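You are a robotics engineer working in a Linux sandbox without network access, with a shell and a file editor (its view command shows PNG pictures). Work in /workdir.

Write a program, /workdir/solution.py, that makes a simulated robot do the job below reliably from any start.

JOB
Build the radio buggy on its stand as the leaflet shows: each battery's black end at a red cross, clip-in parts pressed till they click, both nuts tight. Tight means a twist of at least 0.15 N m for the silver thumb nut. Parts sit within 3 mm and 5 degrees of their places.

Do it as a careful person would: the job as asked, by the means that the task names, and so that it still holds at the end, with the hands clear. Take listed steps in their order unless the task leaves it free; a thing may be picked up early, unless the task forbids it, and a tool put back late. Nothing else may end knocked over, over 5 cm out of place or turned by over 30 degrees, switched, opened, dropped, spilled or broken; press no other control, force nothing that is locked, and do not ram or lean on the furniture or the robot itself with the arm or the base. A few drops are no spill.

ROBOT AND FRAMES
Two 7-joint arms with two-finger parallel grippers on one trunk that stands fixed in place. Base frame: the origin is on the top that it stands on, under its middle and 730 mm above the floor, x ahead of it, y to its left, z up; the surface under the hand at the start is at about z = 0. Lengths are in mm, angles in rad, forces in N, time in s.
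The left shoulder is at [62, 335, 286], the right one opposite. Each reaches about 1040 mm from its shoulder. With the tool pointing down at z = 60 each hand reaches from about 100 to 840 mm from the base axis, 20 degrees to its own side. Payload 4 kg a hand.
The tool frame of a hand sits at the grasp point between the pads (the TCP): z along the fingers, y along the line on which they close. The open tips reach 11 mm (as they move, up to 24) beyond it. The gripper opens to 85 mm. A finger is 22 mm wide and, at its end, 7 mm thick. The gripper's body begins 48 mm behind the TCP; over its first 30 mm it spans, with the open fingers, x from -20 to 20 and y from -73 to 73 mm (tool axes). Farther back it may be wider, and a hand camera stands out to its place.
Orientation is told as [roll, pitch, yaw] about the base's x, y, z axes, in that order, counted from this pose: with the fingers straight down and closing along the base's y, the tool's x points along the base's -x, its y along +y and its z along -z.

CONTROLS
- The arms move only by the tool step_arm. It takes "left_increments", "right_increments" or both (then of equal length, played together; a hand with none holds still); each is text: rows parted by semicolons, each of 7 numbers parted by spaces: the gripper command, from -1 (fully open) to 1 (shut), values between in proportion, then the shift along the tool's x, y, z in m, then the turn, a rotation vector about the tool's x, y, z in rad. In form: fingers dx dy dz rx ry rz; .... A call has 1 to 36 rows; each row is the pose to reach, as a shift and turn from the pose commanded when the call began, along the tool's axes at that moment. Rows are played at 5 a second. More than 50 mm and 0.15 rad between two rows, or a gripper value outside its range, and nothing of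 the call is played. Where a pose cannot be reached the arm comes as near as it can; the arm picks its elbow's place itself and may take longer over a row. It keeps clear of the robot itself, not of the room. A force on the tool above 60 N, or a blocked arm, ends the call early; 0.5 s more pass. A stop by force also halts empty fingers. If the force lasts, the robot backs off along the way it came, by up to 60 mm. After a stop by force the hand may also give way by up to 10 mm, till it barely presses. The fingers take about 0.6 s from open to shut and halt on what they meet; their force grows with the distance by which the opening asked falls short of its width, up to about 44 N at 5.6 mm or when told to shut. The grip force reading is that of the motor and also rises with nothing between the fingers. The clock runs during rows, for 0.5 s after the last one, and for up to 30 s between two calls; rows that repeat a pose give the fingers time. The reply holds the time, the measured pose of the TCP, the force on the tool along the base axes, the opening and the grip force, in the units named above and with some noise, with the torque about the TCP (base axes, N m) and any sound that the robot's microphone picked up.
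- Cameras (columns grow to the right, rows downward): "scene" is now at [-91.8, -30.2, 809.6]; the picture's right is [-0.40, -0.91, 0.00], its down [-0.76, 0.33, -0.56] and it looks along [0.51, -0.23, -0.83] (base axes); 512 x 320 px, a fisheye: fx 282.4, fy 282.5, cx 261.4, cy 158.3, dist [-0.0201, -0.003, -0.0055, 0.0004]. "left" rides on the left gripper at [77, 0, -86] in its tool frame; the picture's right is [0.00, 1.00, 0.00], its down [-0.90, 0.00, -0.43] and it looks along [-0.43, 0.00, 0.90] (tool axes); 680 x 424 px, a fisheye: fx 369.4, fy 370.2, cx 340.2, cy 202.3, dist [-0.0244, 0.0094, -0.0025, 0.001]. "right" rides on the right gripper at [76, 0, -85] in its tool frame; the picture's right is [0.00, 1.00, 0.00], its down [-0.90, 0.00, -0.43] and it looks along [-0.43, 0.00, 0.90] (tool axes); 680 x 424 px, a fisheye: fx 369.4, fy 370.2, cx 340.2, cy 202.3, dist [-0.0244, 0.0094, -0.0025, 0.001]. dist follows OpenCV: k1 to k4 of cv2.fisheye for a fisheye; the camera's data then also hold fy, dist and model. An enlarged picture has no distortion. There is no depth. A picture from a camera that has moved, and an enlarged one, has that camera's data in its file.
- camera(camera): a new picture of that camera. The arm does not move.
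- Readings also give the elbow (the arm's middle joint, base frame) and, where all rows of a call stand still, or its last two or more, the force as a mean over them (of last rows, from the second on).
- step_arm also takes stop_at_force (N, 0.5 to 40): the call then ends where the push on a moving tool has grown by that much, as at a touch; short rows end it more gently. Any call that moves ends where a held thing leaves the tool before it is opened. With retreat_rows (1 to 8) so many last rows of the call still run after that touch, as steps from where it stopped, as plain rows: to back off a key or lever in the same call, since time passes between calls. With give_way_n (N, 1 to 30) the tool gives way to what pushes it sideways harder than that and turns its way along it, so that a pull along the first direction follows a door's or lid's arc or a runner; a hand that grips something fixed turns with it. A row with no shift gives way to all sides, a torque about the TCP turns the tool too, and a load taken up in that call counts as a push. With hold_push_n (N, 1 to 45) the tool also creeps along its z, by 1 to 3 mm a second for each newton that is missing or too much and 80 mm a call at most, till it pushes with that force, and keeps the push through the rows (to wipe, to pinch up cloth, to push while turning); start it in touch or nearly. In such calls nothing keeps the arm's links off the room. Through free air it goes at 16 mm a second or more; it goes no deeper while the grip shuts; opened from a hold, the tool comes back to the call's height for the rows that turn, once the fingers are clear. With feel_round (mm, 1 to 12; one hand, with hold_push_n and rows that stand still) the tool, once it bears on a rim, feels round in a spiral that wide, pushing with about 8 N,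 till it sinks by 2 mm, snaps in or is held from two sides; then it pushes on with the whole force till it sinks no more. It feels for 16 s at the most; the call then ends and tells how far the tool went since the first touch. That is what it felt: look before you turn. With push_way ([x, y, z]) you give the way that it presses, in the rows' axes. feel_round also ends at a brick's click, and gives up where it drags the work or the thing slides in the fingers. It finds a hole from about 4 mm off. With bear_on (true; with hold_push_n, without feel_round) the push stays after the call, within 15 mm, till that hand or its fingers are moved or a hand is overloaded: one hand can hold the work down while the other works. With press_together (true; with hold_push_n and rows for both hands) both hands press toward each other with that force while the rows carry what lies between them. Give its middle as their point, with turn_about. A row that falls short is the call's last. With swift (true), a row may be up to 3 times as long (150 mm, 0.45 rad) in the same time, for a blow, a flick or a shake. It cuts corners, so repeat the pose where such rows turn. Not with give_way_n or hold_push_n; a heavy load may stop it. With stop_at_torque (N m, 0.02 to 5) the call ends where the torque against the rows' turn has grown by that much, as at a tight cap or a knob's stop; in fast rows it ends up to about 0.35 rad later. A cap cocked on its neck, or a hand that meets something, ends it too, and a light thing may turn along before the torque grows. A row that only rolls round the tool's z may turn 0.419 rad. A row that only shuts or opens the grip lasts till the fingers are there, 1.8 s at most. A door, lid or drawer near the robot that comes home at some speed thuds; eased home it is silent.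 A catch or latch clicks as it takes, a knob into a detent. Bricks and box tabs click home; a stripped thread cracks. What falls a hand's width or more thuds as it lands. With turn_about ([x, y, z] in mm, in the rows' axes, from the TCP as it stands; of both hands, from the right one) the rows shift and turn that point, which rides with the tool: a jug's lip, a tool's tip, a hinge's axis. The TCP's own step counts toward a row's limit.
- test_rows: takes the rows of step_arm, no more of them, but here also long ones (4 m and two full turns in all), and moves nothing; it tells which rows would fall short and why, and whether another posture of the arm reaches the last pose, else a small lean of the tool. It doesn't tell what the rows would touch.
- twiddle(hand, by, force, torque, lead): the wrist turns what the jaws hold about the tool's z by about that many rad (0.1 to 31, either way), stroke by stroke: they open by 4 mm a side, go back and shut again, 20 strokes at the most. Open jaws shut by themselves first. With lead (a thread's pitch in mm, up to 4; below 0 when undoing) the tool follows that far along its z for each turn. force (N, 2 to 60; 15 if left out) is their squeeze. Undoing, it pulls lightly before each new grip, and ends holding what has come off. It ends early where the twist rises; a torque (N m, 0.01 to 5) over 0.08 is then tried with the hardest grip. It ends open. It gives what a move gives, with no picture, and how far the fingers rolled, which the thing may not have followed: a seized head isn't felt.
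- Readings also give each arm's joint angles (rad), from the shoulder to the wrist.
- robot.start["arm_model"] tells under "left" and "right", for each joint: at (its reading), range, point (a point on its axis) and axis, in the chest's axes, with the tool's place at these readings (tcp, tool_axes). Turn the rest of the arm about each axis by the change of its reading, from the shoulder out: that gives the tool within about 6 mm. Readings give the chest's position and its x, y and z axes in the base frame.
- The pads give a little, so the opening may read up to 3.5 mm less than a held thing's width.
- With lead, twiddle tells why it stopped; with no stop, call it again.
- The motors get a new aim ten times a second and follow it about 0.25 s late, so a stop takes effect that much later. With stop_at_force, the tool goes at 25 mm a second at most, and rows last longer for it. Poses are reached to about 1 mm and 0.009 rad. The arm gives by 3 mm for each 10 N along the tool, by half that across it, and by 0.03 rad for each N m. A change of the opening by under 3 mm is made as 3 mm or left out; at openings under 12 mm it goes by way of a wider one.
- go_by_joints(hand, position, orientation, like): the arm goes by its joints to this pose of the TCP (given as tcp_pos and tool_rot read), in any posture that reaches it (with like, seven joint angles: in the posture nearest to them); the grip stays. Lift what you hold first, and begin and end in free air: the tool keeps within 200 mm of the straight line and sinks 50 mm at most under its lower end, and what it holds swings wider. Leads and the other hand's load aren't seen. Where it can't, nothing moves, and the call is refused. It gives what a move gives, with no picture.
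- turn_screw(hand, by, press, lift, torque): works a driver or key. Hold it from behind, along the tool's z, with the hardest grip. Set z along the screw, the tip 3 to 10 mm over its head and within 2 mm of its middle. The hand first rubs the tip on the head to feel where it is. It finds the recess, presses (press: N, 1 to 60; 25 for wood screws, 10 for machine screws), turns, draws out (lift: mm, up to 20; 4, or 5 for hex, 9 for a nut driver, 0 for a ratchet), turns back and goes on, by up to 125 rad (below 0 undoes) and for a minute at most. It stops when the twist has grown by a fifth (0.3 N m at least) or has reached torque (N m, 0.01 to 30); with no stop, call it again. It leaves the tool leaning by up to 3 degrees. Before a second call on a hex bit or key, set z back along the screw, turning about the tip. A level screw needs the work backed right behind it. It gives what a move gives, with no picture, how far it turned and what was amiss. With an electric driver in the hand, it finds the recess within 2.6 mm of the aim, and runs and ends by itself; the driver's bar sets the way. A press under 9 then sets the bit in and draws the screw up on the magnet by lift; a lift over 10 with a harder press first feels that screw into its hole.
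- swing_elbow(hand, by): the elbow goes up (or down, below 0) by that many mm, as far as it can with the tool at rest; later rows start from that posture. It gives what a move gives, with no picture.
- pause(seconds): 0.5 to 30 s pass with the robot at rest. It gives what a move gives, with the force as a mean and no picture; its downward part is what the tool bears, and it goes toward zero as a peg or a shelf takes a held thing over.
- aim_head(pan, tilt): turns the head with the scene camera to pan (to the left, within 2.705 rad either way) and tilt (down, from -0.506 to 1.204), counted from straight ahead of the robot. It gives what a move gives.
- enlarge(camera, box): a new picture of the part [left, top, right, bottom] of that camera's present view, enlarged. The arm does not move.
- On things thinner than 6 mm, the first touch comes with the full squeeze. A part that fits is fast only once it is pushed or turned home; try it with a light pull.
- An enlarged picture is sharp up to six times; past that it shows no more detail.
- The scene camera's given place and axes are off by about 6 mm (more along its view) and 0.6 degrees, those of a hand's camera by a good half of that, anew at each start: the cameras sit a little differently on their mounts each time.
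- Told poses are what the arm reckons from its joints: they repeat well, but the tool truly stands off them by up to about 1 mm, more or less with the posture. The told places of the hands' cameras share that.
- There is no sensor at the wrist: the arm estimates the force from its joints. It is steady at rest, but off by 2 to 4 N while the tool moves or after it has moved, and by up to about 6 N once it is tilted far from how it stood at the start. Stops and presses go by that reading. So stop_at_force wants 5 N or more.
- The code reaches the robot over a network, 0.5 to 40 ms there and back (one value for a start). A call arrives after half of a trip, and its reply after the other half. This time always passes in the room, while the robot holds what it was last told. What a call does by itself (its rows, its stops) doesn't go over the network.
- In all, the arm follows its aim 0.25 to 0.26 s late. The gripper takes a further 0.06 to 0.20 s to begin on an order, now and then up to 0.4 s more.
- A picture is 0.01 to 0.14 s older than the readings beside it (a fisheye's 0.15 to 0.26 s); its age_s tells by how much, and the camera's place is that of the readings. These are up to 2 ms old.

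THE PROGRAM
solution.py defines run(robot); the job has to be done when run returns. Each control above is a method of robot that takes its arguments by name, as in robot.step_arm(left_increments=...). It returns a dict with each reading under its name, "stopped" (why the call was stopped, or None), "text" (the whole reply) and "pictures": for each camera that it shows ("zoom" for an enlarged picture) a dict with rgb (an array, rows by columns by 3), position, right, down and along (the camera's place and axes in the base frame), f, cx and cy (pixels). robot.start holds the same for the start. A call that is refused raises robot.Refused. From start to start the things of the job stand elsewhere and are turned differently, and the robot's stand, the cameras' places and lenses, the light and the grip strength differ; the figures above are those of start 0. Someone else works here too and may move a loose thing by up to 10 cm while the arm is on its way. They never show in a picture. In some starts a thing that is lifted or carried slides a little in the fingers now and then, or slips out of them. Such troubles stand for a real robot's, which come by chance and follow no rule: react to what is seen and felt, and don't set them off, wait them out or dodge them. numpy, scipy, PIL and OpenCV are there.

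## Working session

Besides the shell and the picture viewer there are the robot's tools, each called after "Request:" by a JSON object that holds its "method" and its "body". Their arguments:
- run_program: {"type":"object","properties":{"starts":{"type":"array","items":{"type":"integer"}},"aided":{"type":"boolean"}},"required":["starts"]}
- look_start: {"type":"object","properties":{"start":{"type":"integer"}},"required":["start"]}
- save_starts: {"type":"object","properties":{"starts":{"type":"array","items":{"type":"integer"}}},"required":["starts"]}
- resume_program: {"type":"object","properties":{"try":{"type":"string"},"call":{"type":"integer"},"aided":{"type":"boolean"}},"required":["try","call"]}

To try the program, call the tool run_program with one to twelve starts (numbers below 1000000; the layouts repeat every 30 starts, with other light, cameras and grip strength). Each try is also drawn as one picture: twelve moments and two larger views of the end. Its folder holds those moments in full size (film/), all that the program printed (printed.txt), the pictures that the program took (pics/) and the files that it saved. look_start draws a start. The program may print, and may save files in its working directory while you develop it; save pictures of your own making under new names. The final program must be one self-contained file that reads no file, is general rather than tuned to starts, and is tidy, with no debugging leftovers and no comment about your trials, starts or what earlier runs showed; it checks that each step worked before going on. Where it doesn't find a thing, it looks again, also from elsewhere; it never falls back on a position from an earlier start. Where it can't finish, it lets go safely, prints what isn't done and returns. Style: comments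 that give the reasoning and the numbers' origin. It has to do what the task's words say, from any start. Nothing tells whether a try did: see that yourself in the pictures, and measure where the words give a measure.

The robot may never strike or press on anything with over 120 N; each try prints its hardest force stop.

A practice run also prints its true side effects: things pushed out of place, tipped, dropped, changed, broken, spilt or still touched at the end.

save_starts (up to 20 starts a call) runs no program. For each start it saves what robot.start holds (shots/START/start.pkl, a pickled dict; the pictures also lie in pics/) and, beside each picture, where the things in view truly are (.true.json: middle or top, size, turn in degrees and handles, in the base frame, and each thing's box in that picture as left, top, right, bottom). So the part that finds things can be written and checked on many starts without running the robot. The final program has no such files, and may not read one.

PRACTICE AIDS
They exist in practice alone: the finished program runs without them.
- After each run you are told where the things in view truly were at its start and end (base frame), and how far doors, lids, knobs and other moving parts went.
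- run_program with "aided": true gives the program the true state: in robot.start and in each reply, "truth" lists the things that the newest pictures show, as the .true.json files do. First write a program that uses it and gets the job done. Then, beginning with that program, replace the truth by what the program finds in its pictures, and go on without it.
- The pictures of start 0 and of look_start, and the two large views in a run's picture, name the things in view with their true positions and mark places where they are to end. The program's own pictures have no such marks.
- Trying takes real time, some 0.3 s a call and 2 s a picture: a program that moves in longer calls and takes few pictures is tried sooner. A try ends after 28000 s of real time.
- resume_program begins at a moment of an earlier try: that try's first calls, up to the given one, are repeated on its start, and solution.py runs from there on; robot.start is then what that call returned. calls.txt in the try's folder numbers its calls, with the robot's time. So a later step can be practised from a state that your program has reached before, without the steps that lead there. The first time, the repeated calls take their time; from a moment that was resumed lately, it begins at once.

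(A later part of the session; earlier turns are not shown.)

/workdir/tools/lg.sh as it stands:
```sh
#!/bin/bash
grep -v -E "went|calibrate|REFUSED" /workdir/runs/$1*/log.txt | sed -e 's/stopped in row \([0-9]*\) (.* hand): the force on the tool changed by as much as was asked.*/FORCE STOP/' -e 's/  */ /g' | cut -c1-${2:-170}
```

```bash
            last = plan is not None
            plan = plan or plan_stopover(room, part, goal)
            if plan is None:
                near = [other for other in room.parts if other is not part
                        and other.clearance(carry(part.pose, part.solid.skin(4))).min() < 25]
                if near:
                    self.clear_away(min(near, key=lambda other: np.linalg.norm(other.middle - part.middle)))
                raise Trouble('there is no way to grip it')
            note('plan', part.kind.name, plan.hand.name, plan.cost, last, lean(plan.start @ plan.grip), lean(plan.goal @ plan.grip), plan.hold.axis)
            hand = plan.hand
            if self.approach(plan):
                self.grasp(plan)
                if last:
                    return self.put_in(plan, step)
                self.put_down(plan)
                hand = None
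        raise Trouble('it cannot be brought to its place')

    def clear_away(self, other):
        """Moves a part that is in the way to a free spot, after which things have to be looked at again."""
        other = self.lookout.inspect(other, self.wanted, [])
        step = other and next(step for step in self.steps if step.kind is other.kind)
        plan = other and plan_stopover(self.room, other, self.room.chassis.pose @ step.place)
        if plan and self.approach(plan):
            self.grasp(plan)
            self.put_down(plan)
            raise Trouble(f'the {other.kind.name} was in the way')

    def approach(self, plan):
        """Brings the hand before the part and looks at it; tells whether the plan still holds."""
        room, hand, part = self.room, plan.hand, plan.part
        room.make_way(hand)
        part.pose = plan.start
        gap = min(FULL_GAP, plan.hold.width + plan.opening)
        planned = part.pose @ plan.grip
        # It counts as a miss until the part is in the hand.
        room.misses.append(planned)
        joints, _ = room.posture(hand, [planned @ shift(-BACK_OFF * Z), planned, shift(40 * Z) @ planned], round(gap), margin=6, care=0.3)
        if joints is None:
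            raise Trouble('it is out of reach')
        hand.set_gap(gap)
        room.travel(hand, joints)
        view = hand.look(part.outline(20))
        support = fit([view], part, room.things, lying_doubt(part, 3, 0.05), (5, 2.5, 1.2, 0.6))
        tool = part.pose @ plan.grip
        distance, angle = apart(tool, planned)
        room_left = free_depth(tool, room.skin_near(tool[:3, 3], but=part), (round(plan.hold.gap), round(gap)), 0.7)
        note('approach', support, distance, angle, room_left, view=view, things=[part])
        if support < 0.5:
            raise Trouble('it does not lie as it did')
        room.misses.pop()
        return distance < 20 and angle < 0.2 and room_left > -0.5

    def grasp(self, plan):
        hand, part = plan.hand, plan.part
        tool, gap = part.pose @ plan.grip, hand.asked_gap
        hand.slide(tool @ shift(-28 * Z))
        met = hand.feel(tool, 12, speed=25)
        if not met:
            hand.set_gap(0)
        note('grasp', met, hand.gap, plan.hold.width, (inv(tool) @ hand.pose)[:3, 3], hand.read('ft_force'))
        if met or not plan.hold.gap - 4 < hand.gap < plan.hold.width + 1.5:
            self.room.misses.append(tool)
            hand.set_gap(gap)
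            hand.slide(tool @ shift(-BACK_OFF * Z))
            raise Trouble('the fingers met something' if met else 'the fingers missed it')
        # The fingers have centred it between them.
        centre = carry(inv(hand.pose) @ part.pose, np.eye(3)[plan.hold.axis] * np.mean(plan.hold.span))
        plan.grip = inv(part.pose) @ hand.pose @ shift(centre[1] * Y)
        self.held = plan
        hand.slide(shift(40 * Z) @ hand.pose)
        self.check_grip(plan)

    def check_held(self, plan):
        plan.part.pose = plan.hand.pose @ inv(plan.grip)
        if plan.hand.gap < plan.hold.gap - 4:
            raise Trouble('it has slipped out')

    def check_grip(self, plan, also=()):
        """Measures how the part sits in the fingers, in a picture that takes in these points too; returns that."""
        self.check_held(plan)
        hand, part, hold = plan.hand, plan.part, plan.hold
        view = hand.look(np.vstack([part.outline(8), *also]))
        solid = part.solid
        if hold.squash:
            solid = Solid(moved(np.diag(1 + np.eye(4)[hold.axis] * (hand.gap / hold.width - 1)), solid.pieces))
        others = [thing for thing in self.room.things if thing is not part]
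        # Between flat pads it can only slide in their plane, and turn in it.
        spins = part.kind.round_about is not None and abs(part.kind.round_about[hold.axis]) > 0.9
        found = []
        for doubt, reaches in ((0.7, (3, 1.2, 0.6)), (5, (10, 5, 2.5, 1.2, 0.6))):
            held = Thing(solid, part.pose)
            support = fit([view], held, others, (doubt, 0.3, doubt, 0.01, 0.001 if spins else 0.04 * doubt, 0.01), reaches, hand.pose)
            found.append((support, held))
        (support, held), (slid_support, slid) = found
        moved_by = np.linalg.norm(carry(held.pose, solid.corners) - carry(part.pose, solid.corners), axis=1).mean()
        note('in hand', support, slid_support, moved_by, *[x for t in (held, slid) for x in (hand.pose[:3, :3].T @ (t.middle - part.middle), np.degrees(rotvec(inv(hand.pose) @ t.pose @ plan.grip))[1])], view=view, things=[held])
        if slid_support > support + 0.05 or moved_by > 2.5:
            support, held = slid_support, slid
            note('SLID')
        if support < 0.45:
            raise Trouble('it cannot be made out between the fingers')
        part.pose = held.pose
        plan.grip = inv(part.pose) @ hand.pose
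        return view

    # ------------------------------------------------------------ putting

    def carry_over(self, plan, height):
        hand, load = plan.hand, (plan.part, plan.grip)
        tool = plan.goal @ plan.grip
        joints, _ = self.room.posture(hand, [shift(height * Z) @ tool, tool], round(hand.gap), load, margin=6, care=0.3)
        if joints is None:
            raise Trouble('its place is out of reach')
        self.room.travel(hand, joints, load)

    def let_go(self, plan):
        hand = plan.hand
        plan.part.pose = hand.pose @ inv(plan.grip)
        self.held, self.last_seen = None, plan.part.middle
        hand.set_gap(max(hand.gap, plan.hold.width) + LET_GO)
        hand.slide(hand.pose @ shift(-BACK_OFF * Z), speed=80)

    def put_down(self, plan):
        self.carry_over(plan, 25)
        self.check_grip(plan)
        plan.hand.slide(shift(5 * Z) @ plan.goal @ plan.grip)
        plan.hand.feel(shift(-0.3 * Z) @ plan.goal @ plan.grip, 6)
        self.let_go(plan)
        plan.part.pose = plan.goal

    def recover(self):
        """Gets the hands empty: a part that is still held goes back to the table as it was picked up."""
        room, plan = self.room, self.held
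        if plan is None:
            return
        hand, part = plan.hand, plan.part
        room.misses.append(plan.start @ plan.grip)
        lying = shift(-carry(plan.start, part.solid.middle) * (1, 1, 0) - carry(plan.start, part.solid.corners)[:, 2].min() * Z) @ plan.start
        for plan.goal in [plan.start] * bool(room.level(plan.start[:3, 3]) < DECK - 8) + [shift(spot) @ lying for spot in free_spots(room, part)]:
            try:
                self.check_held(plan)
                if room.spare(hand, hand.joints[None], round(hand.gap), (part, plan.grip))[0] < 8:
                    hand.slide(shift(35 * Z) @ hand.pose, speed=60)
                self.carry_over(plan, 30)
                break
            except Trouble:
                continue
        if hand.gap > plan.hold.gap - 4:
            hand.feel(shift(-hand.pose[2, 3] * Z) @ hand.pose, 6, speed=25)
            self.let_go(plan)
        else:
            self.held, self.last_seen = None, part.middle
            room.parts.remove(part)
            hand.slide(shift(40 * Z) @ hand.pose, speed=80)

    def buggy_in(self, view, part):
        """The buggy as this view shows it. The errors of arm and camera are in that, and drop out against the part's."""
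        room = self.room
        seen = Thing(room.chassis.solid, room.chassis.pose)
        support = fit([view], seen, [*room.racks, *room.parts], (1.2, 1.2, 0.4, 0.002, 0.002, 0.006))
        note('buggy', support, (inv(room.chassis.pose) @ seen.pose)[:3, 3], np.degrees(rotvec(inv(room.chassis.pose) @ seen.pose)[2]), view=view, things=[seen, part])
        return seen

    def line_up(self, plan, step):
        """Holds the part just over its place; returns the tool's pose that seats it."""
        room, hand, part = self.room, plan.hand, plan.part
        place = shift(-step.let_go * Z) @ inv(room.chassis.pose) @ plan.goal
        goal = room.chassis.pose @ place
        for height in (8, 5, 5, 5):
            hand.slide(shift((step.entry + height) * Z) @ goal @ plan.grip)
            view = self.check_grip(plan, [Thing(part.solid, goal).outline(25)])
            goal = self.buggy_in(view, part).pose @ place
            off = (part.pose - goal)[:3, 3]
            note('line up', off, np.degrees(rotvec(part.pose @ inv(goal))))
            if np.linalg.norm(off[:2]) < 2.5 and apart(part.pose_like(goal), goal)[1] < 0.012 + 0.3 / part.solid.radius:
                break
        # Small turns are not followed well, so the rest of the way is a pure shift.
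        tool = frame(*hand.aim[:3, :3].T, hand.pose[:3, 3] - off)
        if free_depth(shift(step.let_go * Z) @ tool, room.skin_near(tool[:3, 3], but=part), [round(hand.gap)], 0) < -3:
            raise Trouble('it has slid so that the fingers have no room')
        return tool

    @property
    def clicked(self):
        return self.session.sounds.count('snap') > self.session.sounds.count('pop')

    def put_in(self, plan, step):
        hand = plan.hand
        self.carry_over(plan, step.entry + 22 - step.let_go)
        push = step.clips and not step.let_go
        for attempt in range(3):
            tool = self.line_up(plan, step)
            hand.slide(shift((step.entry + 2) * Z) @ tool)
            met = hand.feel(shift((step.let_go - 2) * Z) @ tool, 8)
            self.check_held(plan)

            def caught():
                return hand.pose[2, 3] - tool[2, 3] > max(step.rest, step.let_go) + 3.5

            note('down', met, hand.pose[:3, 3] - tool[:3, 3], hand.read('ft_force'))
            down = (-hand.pose[2, :3]).tolist()
            if attempt and met and (push or caught()):
                hand.play([hand.aim] * 6, hold_push_n=CLIP_FORCE if push else 9, push_way=down, feel_round=3)
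                note('felt round', hand.pose[:3, 3] - tool[:3, 3], hand.read('ft_force'))
            elif push and not caught():
                hand.play([hand.aim] * 10, hold_push_n=CLIP_FORCE, push_way=down)
                note('pushed', hand.pose[:3, 3] - tool[:3, 3], hand.read('ft_force'))
            if self.clicked or not caught() and (not push or attempt):
                hand.slide(hand.pose)       # takes the push off
                return self.let_go(plan)
        raise Trouble('it does not go into its place')

    # ------------------------------------------------------------ fastening

    def measure(self, hand, part, step):
        """Updates the pose of a part that should be in its place from a look at it and the buggy round it."""
        room = self.room
        part.pose = room.chassis.pose @ step.place
        view = hand.look(part.outline(20))
        seen = self.buggy_in(view, part)
        part.pose = shift(0 if self.clicked else step.rest / 2 * Z) @ seen.pose @ step.place
        part.support = fit([view], part, [seen, *room.racks, *room.parts], (0.8, 0.8, 2, 0.03, 0.03, 0.03), (4, 2, 1, 0.6))
        part.pose = room.chassis.pose @ inv(seen.pose) @ part.pose
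        note('placed', part.support, (inv(room.chassis.pose) @ part.pose)[:3, 3] - step.place[:3, 3], np.degrees(rotvec(inv(room.chassis.pose) @ part.pose @ inv(step.place))), view=view, things=[part])
        return seen

    def fasten(self, part, step):
        """Presses or screws home a part that has been set in its place, and checks it."""
        hand = min(self.hands, key=lambda hand: np.linalg.norm(hand.pose[:3, 3] - part.middle))
        if step.kind is NUT:
            hand = self.screw(hand, part, step)
        for force in (CLIP_FORCE, 40):
            if step.clips and not self.clicked:
                self.measure(hand, part, step)
                if part.support < 0.45 or not self.sits(part, step, 3, step.rest + 4):
                    raise Trouble('it has not stayed in its place')
                hand = self.press(hand, part, step, force)
        self.measure(hand, part, step)
        if part.support < 0.45 or not self.sits(part, step, 2.5, 3):
            raise Trouble('it does not sit right')
        if step.clips and not self.clicked:
            raise Trouble('it has not clicked')

    def press(self, hand, part, step, force):
        """Presses on the part's top with shut fingers; returns the hand that did."""
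        room = self.room
        top = carry(room.chassis.pose @ step.place, Z * (200 - part.solid.cast(200 * Z, -Z[None])[0][0]))
        skin, found = room.skin_near(top, but=part), []
        for other, yaw in itertools.product(self.hands, STEPS[::2]):
            tool = frame(*(room.chassis.pose @ turn(Z * yaw) @ TOOL_DOWN)[:3, :3].T, top + tip_reach(0) * Z)
            free = free_depth(tool, skin, [0], 1.0)
            joints, cost = room.posture(other, [shift(30 * Z) @ tool, tool], 0, like=other.joints) if free > 0.5 else (None, 0)
            if joints is not None:
                found.append((cost + 5 * (other is not hand) - min(free, 5) / 3, len(found), other, joints, tool))
        if not found:
            raise Trouble('no finger can get at it')
        _, _, hand, joints, tool = min(found)
        room.make_way(hand)
        hand.set_gap(0)
        room.travel(hand, joints)
        hand.feel(shift(-3 * Z) @ tool, 6, speed=25)
        hand.play([hand.aim] * 10, hold_push_n=force)
        note('pressed', force, hand.pose[:3, 3] - tool[:3, 3], hand.read('ft_force'))
        hand.slide(shift(45 * Z) @ tool)
        return hand

    def screw(self, hand, part, step):
        """Twiddles a nut tight; returns the hand that did."""
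        room, tight = self.room, 0
        # The fingers take the top 9 mm of it, which keeps them over the cabin as they turn.
        grip = shift(0, 0, 19 + tip_reach(26)) @ TOOL_DOWN
        over = shift(35 * Z) @ room.chassis.pose @ step.place @ grip
        found = [(cost + 1.5 * (other is not hand), k, other, joints) for k, (other, yaw) in enumerate(itertools.product(self.hands, STEPS[::6]))
                 for joints, cost in [room.posture(other, [over @ turn(Z * yaw)], 40)] if joints is not None]
        if not found:
            raise Trouble('no hand can stand upright over it')
        _, _, hand, joints = min(found)
        # Each stroke rolls the wrist by 2.6 rad. Begun here, it stays clear of the joint's ends and the elbow stays put.
        joints[6] = 1.3
        room.make_way(hand)
        for _ in range(8):
            hand.set_gap(38)
            room.travel(hand, joints)
            seen = self.measure(hand, part, step)
            if part.support < 0.45 or not self.sits(part, step, 3, step.rest + 4):
                raise Trouble('it is not on its post')
            height = np.clip(part.pose[2, 3] - (room.chassis.pose @ step.place)[2, 3], 0, step.rest)
            tool = frame(*hand.aim[:3, :3].T, (shift(height * Z) @ seen.pose @ step.place @ grip)[:3, 3])
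            if hand.feel(tool, 12, speed=25):
                hand.slide(shift(35 * Z) @ hand.pose)
                raise Trouble('the fingers met something')
            text = self.session.call('twiddle', hand=hand.name, by=31, force=15, torque=NUT_TORQUE, lead=PITCH)['text']
            hand.aim, hand.asked_gap = hand.pose, hand.gap
            note('twiddled', hand.pose[:3, 3] - tool[:3, 3], hand.gap, hand.joints)
            hand.slide(shift(35 * Z) @ hand.pose)
            # A nut that is really tight stops a second try as well.
            tight = tight + 1 if 'rose to the torque' in text else 0
            if tight == 2:
                return hand
        raise Trouble('it does not get tight')
E
cat > src/z_main.py <<'E'


def run(robot):
    builder = Builder(robot)
    try:
        builder.prepare()
        while builder.steps:
            builder.do_next()
    except (Trouble, Missing, robot.Refused) as trouble:
        print(f'Stopped: {trouble}. Not fitted: {", ".join(kind.name for kind in builder.wanted)}.')
    else:
        print('The buggy is built.')
    try:
        builder.recover()
        builder.lookout.park()
    except (Trouble, robot.Refused) as trouble:
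        print(f'The arms could not be parked: {trouble}.')
E
python3 - <<'E'
def sub(f,a,b,n=1):
    s=open(f).read(); assert s.count(a)>=1,(f,a); open(f,'w').write(s.replace(a,b) if n==0 else s.replace(a,b,n))
sub('/workdir/src/d_arm.py','''    """A step did not work out."""
''','''    """A step did not work out."""


class Missing(Exception):
    """A part cannot be found, so trying again is of no use."""
''')
f='/workdir/src/b_models.py'
sub(f,"BAYS = (-17.75","BAY_MIDDLE = -8\nBAYS = (-17.75")
sub(f,"box((-8 + s * 25.7, -8 + s * 28.8)","box((BAY_MIDDLE + s * 25.7, BAY_MIDDLE + s * 28.8)")
f='/workdir/src/e_room.py'
sub(f,"""    def __init__(self, cost, hand, hold, grip, start, goal, opening):
        self.cost, self.hand, self.hold, self.opening = cost, hand, hold, opening""","""    def __init__(self, cost, part, hand, hold, grip, start, goal, opening):
        self.cost, self.part, self.hand, self.hold, self.opening = cost, part, hand, hold, opening""")
sub(f,"Plan(total, hand,","Plan(total, part, hand,")
f='/workdir/tools/dev.py'
sub(f,"def note(*items, view=None, things=()):","DBG = 0\ndef note(*items, view=None, things=(), top=None):")
sub(f,"text=text), open","text=text, top=top, table=DEV.room.table), open")
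sub(f,"""    return s.pieces
""","""    return [(c.astype('float32'), p) for c, p in s.pieces]
""")
s=open(f).read(); a=s.index('def checkpoint')
s=s[:a]+'''def checkpoint(b, tag):
    b.session.call('pause', seconds=0.5)
    room = b.room
    state = dict(calls=DEV.calls, tag=tag, start=b.session.robot.start, hands=[(h.mount.offset, h.mount.gains, h.asked_gap, h.resting) for h in b.hands],
                 chassis=room.chassis.pose, racks=[(solid_name(t.solid), t.pose) for t in room.racks], furniture=[(solid_name(t.solid), t.pose) for t in room.furniture[1:]],
                 parts=[(p.kind.name, p.pose) for p in room.parts], table=room.table, left=len(b.steps), last=b.last_seen)
    state['start'] = {k: v for k, v in state['start'].items() if k != 'truth'}
    state['start']['pictures'] = {k: {**v, 'rgb': np.zeros_like(v['rgb'])} for k, v in state['start']['pictures'].items()}
    open('state_%s.pkl' % tag, 'wb').write(zlib.compress(pickle.dumps(state)))
    log('CHECKPOINT %s call %d cpu %.0f' % (tag, DEV.calls, time.process_time()))
def unname(s): return eval(s) if isinstance(s, str) else Solid([(np.array(c, float), p) for c, p in s])
def restore(robot, state):
    b = Builder(Counting(robot, state['start'])); b.session.reading = robot.start; DEV.calls = state['calls']; room = DEV.room = b.room
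    for h, (m, gains, g, r) in zip(b.hands, state['hands']): h.mount.offset, h.mount.gains, h.asked_gap, h.resting = m, gains, g, r; h.aim = h.pose
    done = len(b.steps) - state['left']
    room.chassis = Thing(Solid(CHASSIS.pieces + [p for s in b.steps[:done] for p in moved(s.place, s.kind.solid.pieces)]) if done else CHASSIS, state['chassis'])
    del b.steps[:done]
    room.racks = [Thing(unname(s), p) for s, p in state['racks']]
    room.furniture += [Thing(unname(s), p) for s, p in state['furniture']]
    room.parts = [Part(KINDS_BY_NAME[n], p) for n, p in state['parts']]
    room.table, b.last_seen = state['table'], state['last']
    return b
'''
open(f,'w').write(s)
sub('/workdir/tools/mk.sh',"base64.b64encode(zlib.compress(d))); print('resume at call',pickle.loads(d)['calls']","base64.b64encode(d)); print('resume at call',pickle.loads(zlib.decompress(d))['calls']")
E
cat > tools/main_dev.py <<'E'

def run(robot):
    try:
        if STATE is None:
            b = Builder(Counting(robot)); DEV.room = b.room
            b.prepare()
            note('parts', *sorted((p.kind.name, p.middle.round().tolist()) for p in b.room.parts))
            checkpoint(b, '0')
        else:
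            b = restore(robot, STATE)
        for _ in range(COUNT):
            if b.steps:
                b.do_next(); checkpoint(b, str(15 - len(b.steps)))
        if COUNT and not b.steps: b.lookout.park(); print('built')
    except Exception:
        log(traceback.format_exc()); print(traceback.format_exc()[-150:])
E
cat >> tools/mk.sh <<'E'
E
sed -i 's|  cat "$1" >> solution.py|  echo "COUNT = ${COUNT:-15}" >> solution.py; cat "$1" >> solution.py|' tools/mk.sh
COUNT=0 tools/mk.sh tools/main_dev.py && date
```

```text
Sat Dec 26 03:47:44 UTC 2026
```

Request:
{"method": "run_program", "body": {"starts": [4,17], "aided": true}}

```text
start 4: the program ran to its end; ended at 1014 s after 264 calls; force stops 0; side effects: none; picture: runs/026_start4/film.png
truly, at the start (base frame, mm): geared rear axle middle [281.0, 66.0, 24.0], turned -84.0 degrees; plain front axle middle [322.0, 186.0, 24.0], turned -109.0 degrees; buggy body middle [199.0, -442.0, 16.0], turned 4.0 degrees; toy motor middle [174.0, -19.0, 8.0], turned 22.0 degrees; gearbox cover middle [135.0, 120.0, 14.0], turned -31.0 degrees; axle clamp middle [403.0, -55.0, 11.0], turned 172.0 degrees; orange battery middle [464.0, 231.0, 7.0], turned 95.0 degrees; orange battery middle [556.0, 154.0, 7.0], turned 154.0 degrees; orange battery middle [423.0, 100.0, 17.0], turned -176.0 degrees; radio receiver middle [195.0, -145.0, 9.0], turned 139.0 degrees; buggy bumper middle [594.0, -553.0, 7.0], turned -87.0 degrees; silver thumb nut middle [417.0, -144.0, 14.0], turned -115.0 degrees; silver thumb nut middle [341.0, -386.0, 14.0], turned -104.0 degrees; buggy aerial middle [450.0, -445.0, 58.0], turned -90.0 degrees; buggy wing middle [580.0, -573.0, 18.0], turned -71.0 degrees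; buggy chassis middle [310.0, -150.0, 54.0], turned -90.0 degrees
truly, at the end (base frame, mm): geared rear axle middle [281.0, 66.0, 24.0], turned -84.0 degrees; plain front axle middle [322.0, 186.0, 24.0], turned -109.0 degrees; buggy body middle [199.0, -442.0, 16.0], turned 4.0 degrees; toy motor middle [174.0, -19.0, 8.0], turned 22.0 degrees; gearbox cover middle [135.0, 120.0, 14.0], turned -31.0 degrees; axle clamp middle [403.0, -55.0, 11.0], turned 172.0 degrees; orange battery middle [464.0, 231.0, 7.0], turned 95.0 degrees; orange battery middle [556.0, 154.0, 7.0], turned 154.0 degrees; orange battery middle [423.0, 100.0, 17.0], turned -176.0 degrees; radio receiver middle [195.0, -145.0, 9.0], turned 139.0 degrees; buggy bumper middle [594.0, -553.0, 7.0], turned -87.0 degrees; silver thumb nut middle [417.0, -144.0, 14.0], turned -115.0 degrees; silver thumb nut middle [341.0, -386.0, 14.0], turned -104.0 degrees; buggy aerial middle [450.0, -445.0, 58.0], turned -90.0 degrees; buggy wing middle [580.0, -573.0, 18.0], turned -71.0 degrees; blanket middle [124.0, -889.0, 17.0], its own corners [[118.0, -923.0, 1.0], [173.0, -795.0, 1.0], [107.0, -942.0, 26.0], [65.0, -1014.0, 1.0]], 25% lying open

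start 17: the program ran to its end; ended at 1228 s after 291 calls; force stops 0; side effects: none; picture: runs/026_start17/film.png
truly, at the start (base frame, mm): geared rear axle middle [235.0, 28.0, 24.0], turned -80.0 degrees; plain front axle middle [127.0, 150.0, 24.0], turned -91.0 degrees; buggy body middle [143.0, -479.0, 16.0], turned -90.0 degrees; toy motor middle [51.0, 248.0, 8.0], turned -49.0 degrees; gearbox cover middle [214.0, 363.0, 14.0], turned -64.0 degrees; axle clamp middle [410.0, 291.0, 11.0], turned 74.0 degrees; orange battery middle [247.0, 116.0, 7.0], turned 126.0 degrees; orange battery middle [367.0, 10.0, 13.0], turned 88.0 degrees; orange battery middle [310.0, -126.0, 7.0], turned -169.0 degrees; radio receiver middle [291.0, -230.0, 9.0], turned 122.0 degrees; buggy bumper middle [-48.0, -341.0, 7.0], turned -168.0 degrees; silver thumb nut middle [340.0, -382.0, 24.0], turned 86.0 degrees; silver thumb nut middle [480.0, -480.0, 14.0], turned 63.0 degrees; buggy aerial middle [350.0, -445.0, 58.0], turned -90.0 degrees; buggy wing middle [284.0, -472.0, 12.0], turned 170.0 degrees; buggy leaflet middle [502.0, -189.0, 133.0], turned -88.0 degrees
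truly, at the end (base frame, mm): geared rear axle middle [235.0, 28.0, 24.0], turned -80.0 degrees; plain front axle middle [127.0, 150.0, 24.0], turned -91.0 degrees; buggy body middle [143.0, -479.0, 16.0], turned -90.0 degrees; toy motor middle [51.0, 248.0, 8.0], turned -49.0 degrees; gearbox cover middle [214.0, 363.0, 14.0], turned -64.0 degrees; axle clamp middle [410.0, 291.0, 11.0], turned 74.0 degrees; orange battery middle [247.0, 116.0, 7.0], turned 126.0 degrees; orange battery middle [367.0, 10.0, 13.0], turned 88.0 degrees; orange battery middle [310.0, -126.0, 7.0], turned -169.0 degrees; radio receiver middle [291.0, -230.0, 9.0], turned 122.0 degrees; buggy bumper middle [-48.0, -341.0, 7.0], turned -168.0 degrees; silver thumb nut middle [340.0, -382.0, 24.0], turned 86.0 degrees; silver thumb nut middle [480.0, -480.0, 14.0], turned 63.0 degrees; buggy aerial middle [350.0, -445.0, 58.0], turned -90.0 degrees; buggy wing middle [284.0, -472.0, 12.0], turned 170.0 degrees; blanket middle [24.0, -889.0, 17.0], its own corners [[18.0, -923.0, 1.0], [73.0, -795.0, 1.0], [7.0, -942.0, 26.0], [-35.0, -1014.0, 1.0]], 25% lying open
```

```bash
cd /workdir; for s in 4 17; do grep -v -E "went|calibrate|REFUSED" runs/026_start$s/log.txt | sed -e 's/array//g; s/np.float64//g; s/  */ /g; s/\.0\b//g' | cut -c1-260; done; ls runs/026_start4 | head -5; du -sh runs/026_start4; df -h /workdir | tail -1
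```

```text
 7 1.3 room (([ -75, -900]), ([738, 444])) (([ 312.74, -143.18, 31.98]), (-90)) (([443.82, 105.77, 0. ]), (-0)) (([ 449.61, -437.18, -0.22]), (-0)) (([ 516.4 , -206.79, -0. ]), (-5))
 16 18.9 room (([ -75, -900]), ([738, 444])) (([ 312.67, -143.18, 31.98]), (-90)) (([443.77, 105.69, -0. ]), (180)) (([ 449.6 , -437.06, -0.18]), (-0)) (([ 516.46, -206.87, 0. ]), (-5))
 24 42.9 mount 4 [-0.86 0.01 3.82] [-0.07 -0.09 -0.08] [ 310.49 -150.08 32.08] [ 0.01 -0.02 -89.6 ]
 35 79.3 mount 4 [0.08 2.01 3.33] [-0.21 0.28 0. ] [ 309.87 -149.85 32.13] [ 0.01 -0.02 -89.72]
 38 91.2 rack [440.41 97.71 0.01] 0.38
 41 96.1 rack [ 450.41 -461.61 0. ] 0.18
 44 101.6 crosses [(0.36, 0.05), (0.47, 0.05), (0.39, 0.05)]
 47 103.8 search [ 307.2 -161.67 0. ] 865 ('axle clamp', [403, -55, 12], 0.88) ('thumb nut', [418, -144, 14], 0.95) ('receiver', [195, -146, 8], 0.99) ('motor', [175, -20, 8], 0.92)
 50 130.2 search [307.2 138.33 0. ] 746 ('front axle', [323, 186, 24], 0.85) ('rear axle', [282, 66, 24], 0.82) ('gearbox cover', [136, 118, 15], 0.8) ('battery', [464, 232, 7], 0.83) ('battery', [424, 101, 17], 0.82) ('motor', [176, -20, 8], 0.88) ('thumb nut
 53 148.1 search [ 337.2 -461.67 0. ] 632 ('body', [198, -443, 16], 0.86) ('thumb nut', [341, -386, 14], 0.89)
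 56 160.9 search [ 67.2 -191.67 0. ] 592 ('receiver', [195, -144, 8], 0.99) ('motor', [174, -19, 7], 0.88)
 59 177.7 search [577.2 138.33 0. ] 520 ('battery', [464, 231, 7], 0.85) ('battery', [424, 99, 17], 0.98) ('battery', [557, 153, 6], 0.8) ('thumb nut', [686, 5, 11], 0.6)
 62 189 search [ 67.2 -521.67 0. ] 452
 65 203.5 search [ 67.2 168.33 0. ] 411 ('gearbox cover', [136, 120, 15], 0.89)
 68 217.2 search [ 577.2 -581.67 0. ] 334 ('wing', [581, -574, 17], 0.85) ('bumper', [594, -554, 7], 0.65)
 70 223 search [ 277.2 -761.67 0. ] 269
 72 239.2 search [ 7.2 -281.67 0. ] 265
 75 252.2 search [457.2 348.33 0. ] 225 ('front axle', [324, 185, 24], 0.86) ('battery', [466, 231, 7], 0.88)
 78 270.5 search [ 7.2 -371.67 0. ] 223 ('thumb nut', [1, -294, 13], 0.53)
 81 281.7 search [ 7.2 -71.67 0. ] 219 ('receiver', [197, -145, 8], 0.99) ('motor', [175, -18, 7], 0.91)
 84 295.3 search [ 427.2 -251.67 0. ] 217 ('thumb nut', [417, -144, 14], 0.97) ('thumb nut', [342, -386, 14], 0.95)
 87 308.8 search [ 7.2 -791.67 0. ] 182
 90 326.1 search [127.2 348.33 0. ] 162
 92 335.6 search [37.2 78.33 0. ] 159 ('gearbox cover', [135, 120, 15], 0.84) ('motor', [176, -19, 7], 0.93) ('thumb nut', [115, 158, 13], 0.62) ('thumb nut', [100, 147, 13], 0.61)
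 95 349.1 search [ 67.2 -401.67 0. ] 157 ('body', [199, -444, 17], 0.89) ('thumb nut', [-5, -357, 13], 0.55)
 98 360 search [ 577.2 -821.67 0. ] 118
 101 364.9 search [ 487.2 -341.67 0. ] 115 ('thumb nut', [341, -386, 14], 0.95)
 106 385.9 search [ 7.2 288.33 0. ] 108 ('gearbox cover', [135, 121, 15], 0.77)
 111 402.4 search [577.2 18.33 0. ] 104 ('axle clamp', [404, -55, 12], 0.76) ('battery', [423, 100, 17], 0.92) ('battery', [556, 155, 6], 0.85)
 117 418.5 search [ -52.8 -191.67 0. ] 101
 120 425.9 search [ -52.8 -371.67 0. ] 98 ('thumb nut', [2, -293, 13], 0.54)
 125 449.1 search [-52.8 198.33 0. ] 95
 128 460.3 search [ 127.2 -371.67 0. ] 93 ('body', [199, -443, 16], 0.87)
 130 469 search [ 487.2 -281.67 0. ] 91 ('thumb nut', [417, -144, 14], 0.95)
 133 484.9 search [97.2 18.33 0. ] 88 ('gearbox cover', [136, 119, 15], 0.74) ('receiver', [197, -146, 8], 0.98) ('motor', [174, -18, 10], 0.88) ('thumb nut', [179, 119, 13], 0.64) ('thumb nut', [296, 85, 13], 0.59)
 136 501.4 search [-52.8 48.33 0. ] 85 ('thumb nut', [-63, 35, 13], 0.54)
 141 520.4 search [517.2 -41.67 0. ] 83 ('thumb nut', [418, -144, 14], 0.97) ('battery', [556, 155, 6], 0.87) ('battery', [423, 100, 17], 0.84) ('axle clamp', [404, -55, 12], 0.74) ('thumb nut', [678, 24, 13], 0.51)
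 144 539.9 search [ -52.8 -551.67 0. ] 80
 147 551.7 search [637.2 378.33 0. ] 68 ('battery', [466, 231, 7], 0.73)
 151 585.3 search [ 7.2 378.33 0. ] 66
 156 601.6 search [ -52.8 -131.67 0. ] 64
 159 611.8 search [ -52.8 -311.67 0. ] 62
 162 627.9 search [-52.8 258.33 0. ] 60
 165 639.7 search [ 127.2 -311.67 0. ] 58 ('body', [199, -442, 16], 0.84) ('receiver', [194, -145, 9], 1)
 168 655 search [ -52.8 -761.67 0. ] 55
 171 674.2 search [ 67.2 258.33 0. ] 53 ('gearbox cover', [137, 120, 16], 0.91)
 174 684.7 search [ -52.8 -491.67 0. ] 51
 176 689.7 search [ 307.2 -881.67 0. ] 47
 178 697.6 search [ 67.2 -881.67 0. ] 44
 181 714.5 search [ 67.2 408.33 0. ] 43
 184 722.3 search [ 487.2 -221.67 0. ] 42 ('axle clamp', [403, -55, 12], 0.72) ('thumb nut', [417, -144, 14], 0.96) ('thumb nut', [342, -385, 14], 0.9)
 187 733.9 search [ 637.2 -461.67 0. ] 40 ('wing', [581, -575, 17], 0.85) ('bumper', [595, -554, 7], 0.75)
 190 741.1 search [ 487.2 -881.67 0. ] 37
 193 746.3 search [ -52.8 -701.67 0. ] 35
 196 758.6 search [517.2 18.33 0. ] 34 ('thumb nut', [419, -145, 14], 0.92) ('battery', [423, 100, 17], 0.94) ('battery', [556, 155, 5], 0.79) ('axle clamp', [404, -56, 12], 0.78) ('thumb nut', [705, 1, 13], 0.54)
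 201 781.2 search [-52.8 318.33 0. ] 32
 204 795 search [-52.8 108.33 0. ] 30
 207 813.2 search [ 247.2 -881.67 0. ] 28
 210 823.1 search [ 547.2 -881.67 0. ] 26
 213 827.2 search [ 7.2 -881.67 0. ] 24
 216 848.5 search [307.2 378.33 0. ] 22 ('thumb nut', [276, 410, 13], 0.52) ('thumb nut', [299, 230, 11], 0.51)
 220 868.7 search [-52.8 -71.67 0. ] 21
 223 880.6 search [ -52.8 -251.67 0. ] 20
 229 903.3 search [ -52.8 -641.67 0. ] 18
 232 907.9 search [ -52.8 -431.67 0. ] 17 ('thumb nut', [17, -262, 13], 0.62) ('thumb nut', [1, -293, 13], 0.6)
 235 918.8 search [ 607.2 -881.67 0. ] 15
 238 922.6 search [ 367.2 -881.67 0. ] 13 ('motor', [169, -809, 17], 0.55)
 241 929.8 search [ 127.2 -881.67 0. ] 11
 244 944 search [127.2 288.33 0. ] 10 ('gearbox cover', [137, 119, 15], 0.8)
 244 944 no look [-52.8 378.33 0. ] the left arm has no clear way
 247 967.7 search [ 697.2 -461.67 0. ] 7 ('wing', [581, -574, 17], 0.79) ('bumper', [594, -553, 7], 0.64)
 250 976.6 search [ -52.8 -881.67 0. ] 5
 253 987.7 search [ 667.2 -881.67 0. ] 3
 256 991.8 search [ 427.2 -881.67 0. ] 2
 259 994.8 search [ 187.2 -881.67 0. ] 1
 262 1005.5 search [ -52.8 -821.67 0. ] 0
 262 1005.5 parts ('axle clamp', [404, -56, 12]) ('battery', [423, 100, 17]) ('battery', [466, 231, 7]) ('battery', [556, 155, 5]) ('body', [199, -442, 16]) ('bumper', [594, -553, 7]) ('front axle', [324, 185, 24]) ('gearbox cover', [137, 119, 15]) ('motor', [
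CHECKPOINT 0 call 263 cpu 358
 7 1.4 room (([-177, -900]), ([624, 429])) (([ 209.57, -153.79, 31.98]), (-90)) (([336.8 , 93.58, 0.01]), (0)) (([ 351.2 , -451.18, -0.02]), (0)) (([ 407.58, -195.55, 0. ]), (3))
 16 23.4 room (([-177, -900]), ([639, 423])) (([ 209.57, -153.96, 31.99]), (-90)) (([336.83, 93.91, -0. ]), (0)) (([ 350.85, -379.44, 0.02]), (180)) (([ 407.17, -195.85, -0. ]), (3))
 27 57.1 mount 4 [-0.46 0.39 -0.76] [ 0.23 0.22 -0.12] [ 209.68 -150.45 32.02] [ -0. -0.02 -90.19]
 36 91.3 mount 4 [ 0.5 -0.06 -4.21] [-0.07 -0.31 -0.12] [ 210.19 -149.85 31.86] [ -0. -0.02 -89.64]
 39 97.8 rack [339.72 97.29 0.01] -0.25
 42 102.9 rack [ 350.41 -459.02 0. ] 0.23
 44 108.3 crosses [(0.19, -0.05), (0.26, -0.05), (0.2, -0.05)]
 46 109.4 search [ 208.62 -150.89 0. ] 852 ('rear axle', [234, 27, 24], 0.82) ('receiver', [291, -230, 9], 0.96) ('battery', [309, -126, 7], 0.86) ('thumb nut', [347, -286, 11], 0.53)
 49 141.1 search [178.62 119.11 0. ] 757 ('front axle', [128, 151, 24], 0.75) ('rear axle', [234, 28, 24], 0.74) ('battery', [246, 117, 7], 0.92) ('motor', [52, 249, 8], 0.88) ('battery', [371, 8, 7], 0.57) ('thumb nut', [229, 249, 13], 0.51)
 52 160.8 search [ 208.62 -450.89 0. ] 657 ('body', [143, -480, 17], 0.94) ('thumb nut', [339, -382, 24], 0.99) ('wing', [283, -473, 12], 0.73)
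 54 179 search [ -91.38 -210.89 0. ] 604 ('bumper', [-47, -341, 7], 0.96)
 57 191.9 search [478.62 149.11 0. ] 521 ('axle clamp', [412, 290, 12], 0.84) ('battery', [366, 3, 7], 0.58)
 60 212.4 search [ 478.62 -540.89 0. ] 441 ('thumb nut', [481, -482, 14], 0.92) ('thumb nut', [316, -453, 13], 0.67)
 62 220.6 search [ -31.38 -510.89 0. ] 385 ('bumper', [-50, -341, 7], 0.98)
 67 249.9 search [-61.38 119.11 0. ] 349 ('motor', [48, 246, 10], 0.9)
 71 271 search [ 358.62 -240.89 0. ] 338 ('thumb nut', [342, -378, 24], 0.96) ('battery', [309, -122, 7], 0.85) ('thumb nut', [283, -224, 11], 0.57)
 74 283.9 search [ 178.62 -750.89 0. ] 260
 77 307.2 search [208.62 329.11 0. ] 227 ('gearbox cover', [215, 363, 15], 0.85) ('motor', [52, 249, 8], 0.9) ('thumb nut', [83, 184, 12], 0.56)
 80 328.4 search [ 88.62 -270.89 0. ] 224 ('bumper', [-48, -341, 7], 0.95) ('receiver', [290, -229, 8], 0.97) ('thumb nut', [269, -474, 12], 0.5) ('thumb nut', [168, -242, 13], 0.54)
 83 356.3 search [388.62 -90.89 0. ] 219 ('front axle', [235, 28, 23], 0.81) ('receiver', [292, -230, 9], 0.98) ('battery', [366, 14, 7], 0.87) ('battery', [310, -126, 6], 0.86) ('thumb nut', [389, -122, 13], 0.52)
 86 379.8 search [-91.38 269.11 0. ] 200 ('motor', [51, 248, 8], 0.81) ('thumb nut', [81, 183, 12], 0.6)
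 89 395.1 search [ 478.62 -780.89 0. ] 156
 92 399.9 search [ -91.38 -750.89 0. ] 123
 95 413.1 search [ -1.38 -360.89 0. ] 121 ('body', [144, -477, 17], 0.87) ('bumper', [-48, -340, 7], 0.98)
 99 436.1 search [-61.38 -60.89 0. ] 120
 107 468.1 search [-151.38 -30.89 0. ] 117
 110 475.5 search [-151.38 -210.89 0. ] 114 ('bumper', [-48, -341, 7], 0.96)
 113 490.6 search [478.62 329.11 0. ] 93 ('axle clamp', [410, 291, 12], 0.83)
 116 499.3 search [ -1.38 -300.89 0. ] 90 ('bumper', [-48, -341, 8], 0.97)
 121 526.1 search [-151.38 149.11 0. ] 87 ('motor', [51, 248, 8], 0.85)
 125 555.3 search [-151.38 -390.89 0. ] 84 ('bumper', [-48, -341, 7], 0.97)
 128 565.4 search [ 418.62 -420.89 0. ] 82 ('receiver', [290, -229, 9], 1) ('thumb nut', [481, -478, 14], 0.94) ('thumb nut', [340, -381, 24], 0.91) ('wing', [279, -472, 16], 0.61)
 131 581.7 search [ 88.62 389.11 0. ] 79 ('gearbox cover', [215, 363, 15], 0.85) ('motor', [52, 248, 8], 0.92)
 134 589.9 search [ 388.62 -150.89 0. ] 77 ('receiver', [291, -229, 9], 1) ('battery', [309, -124, 6], 0.86) ('battery', [365, 16, 7], 0.83) ('thumb nut', [387, -120, 13], 0.51)
 139 613.6 search [-61.38 59.11 0. ] 76 ('front axle', [124, 147, 24], 0.82) ('motor', [48, 243, 10], 0.88)
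 139 613.6 no look [ -1.38 299.11 0. ] the left arm has no clear way
 143 645.3 search [ 88.62 -390.89 0. ] 71 ('body', [144, -479, 17], 0.91) ('bumper', [-47, -342, 7], 0.98) ('motor', [285, -469, 8], 0.78)
 146 657.7 search [-151.38 -570.89 0. ] 68
 149 663.7 search [-151.38 -150.89 0. ] 66
 152 690.2 search [ 58.62 -60.89 0. ] 65 ('bumper', [71, 26, 14], 0.8) ('thumb nut', [-137, -3, 11], 0.61) ('thumb nut', [246, 58, 13], 0.62)
 158 726.9 search [-151.38 29.11 0. ] 63
 162 744.1 search [-151.38 -330.89 0. ] 61 ('bumper', [-47, -340, 7], 0.98)
 167 760.4 search [ 478.62 -420.89 0. ] 59 ('thumb nut', [482, -478, 14], 0.92) ('thumb nut', [341, -382, 24], 0.96) ('motor', [311, -444, 17], 0.68)
 170 776.9 search [ 88.62 269.11 0. ] 56 ('gearbox cover', [215, 363, 14], 0.84) ('front axle', [128, 150, 23], 0.71) ('motor', [52, 248, 8], 0.79)
 172 789.2 search [-151.38 209.11 0. ] 54 ('motor', [51, 249, 8], 0.86)
 179 815.8 search [-151.38 -750.89 0. ] 51
 181 821.8 search [ -31.38 -870.89 0. ] 48
 183 831.1 search [-151.38 -510.89 0. ] 46 ('bumper', [-49, -341, 7], 0.97)
 185 838 search [ 208.62 -870.89 0. ] 43
 190 859.7 search [-151.38 269.11 0. ] 41 ('motor', [51, 247, 8], 0.89)
 195 878.9 search [ 388.62 -870.89 0. ] 38
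 198 884.4 search [388.62 -30.89 0. ] 37 ('front axle', [234, 27, 23], 0.73) ('battery', [367, 9, 6], 0.86) ('battery', [309, -128, 7], 0.8) ('thumb nut', [386, 65, 13], 0.59) ('thumb nut', [388, -120, 13], 0.55)
 201 897.2 search [ 388.62 -300.89 0. ] 36 ('wing', [285, -473, 11], 0.9) ('thumb nut', [482, -479, 14], 0.95) ('thumb nut', [341, -382, 24], 0.89) ('battery', [310, -125, 7], 0.85) ('receiver', [292, -230, 9], 0.98)
 204 918.6 search [58.62 59.11 0. ] 35 ('front axle', [128, 150, 23], 0.82) ('battery', [246, 116, 7], 0.86) ('motor', [52, 248, 8], 0.89) ('thumb nut', [271, 31, 13], 0.75) ('thumb nut', [258, 43, 12], 0.58)
 207 937.3 search [ 538.62 -420.89 0. ] 34 ('thumb nut', [481, -480, 14], 0.92)
 210 946.2 search [ 148.62 -870.89 0. ] 32
 214 964.2 search [ -1.38 359.11 0. ] 29 ('motor', [51, 248, 7], 0.9)
 218 981 search [-151.38 -690.89 0. ] 27
 221 990.4 search [ 448.62 -870.89 0. ] 25
 224 995.1 search [ -91.38 -870.89 0. ] 23
 228 1017.4 search [-151.38 329.11 0. ] 21 ('motor', [51, 248, 7], 0.8)
 236 1048 search [-151.38 -90.89 0. ] 20
 238 1060 search [-151.38 -270.89 0. ] 19 ('bumper', [-47, -340, 7], 0.97)
 243 1084.2 search [-151.38 89.11 0. ] 18
 247 1102.7 search [ 208.62 -600.89 0. ] 17 ('wing', [283, -471, 11], 0.96)
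 250 1112.2 search [ 508.62 -870.89 0. ] 15
 253 1115.7 search [ 268.62 -870.89 0. ] 13 ('motor', [67, -806, 17], 0.65)
 256 1123.3 search [ 28.62 -870.89 0. ] 11
 259 1137.3 search [-151.38 -450.89 0. ] 10 ('bumper', [-49, -340, 7], 0.98)
 263 1148.5 search [ 598.62 -420.89 0. ] 9 ('thumb nut', [482, -478, 14], 0.93)
 266 1156.1 search [-151.38 -870.89 0. ] 7
 269 1165.8 search [-151.38 -630.89 0. ] 6
 272 1171.7 search [ 568.62 -870.89 0. ] 4
 277 1188.1 search [-151.38 389.11 0. ] 3 ('motor', [51, 249, 7], 0.77)
 282 1206 search [ 328.62 -870.89 0. ] 2
 285 1209.6 search [ 88.62 -870.89 0. ] 1
 288 1220.2 search [-151.38 -810.89 0. ] 0
 288 1220.2 parts ('axle clamp', [410, 291, 12]) ('battery', [246, 116, 7]) ('battery', [310, -125, 7]) ('battery', [367, 9, 6]) ('body', [144, -479, 17]) ('bumper', [-49, -340, 7]) ('bumper', [71, 26, 14]) ('front axle', [128, 150, 23]) ('gearbox cover', [215
CHECKPOINT 0 call 289 cpu 512
calls.txt
film
film.png
log.txt
n0018_1.pkl
96M	runs/026_start4
/dev/vda        252G  2.7G   79G   4% /
```

```bash
cd /workdir && sed -i 's/pickle.dump(dict(jpg=cv2.imencode(.\.png., view.rgb)\[1\]/pickle.dump(dict(jpg=cv2.imencode(".jpg", view.rgb, [1, 97])[1]/' tools/dev.py && python3 tools/shown.py 026_start4 38 41 53 68
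```

```text
(no output)
```

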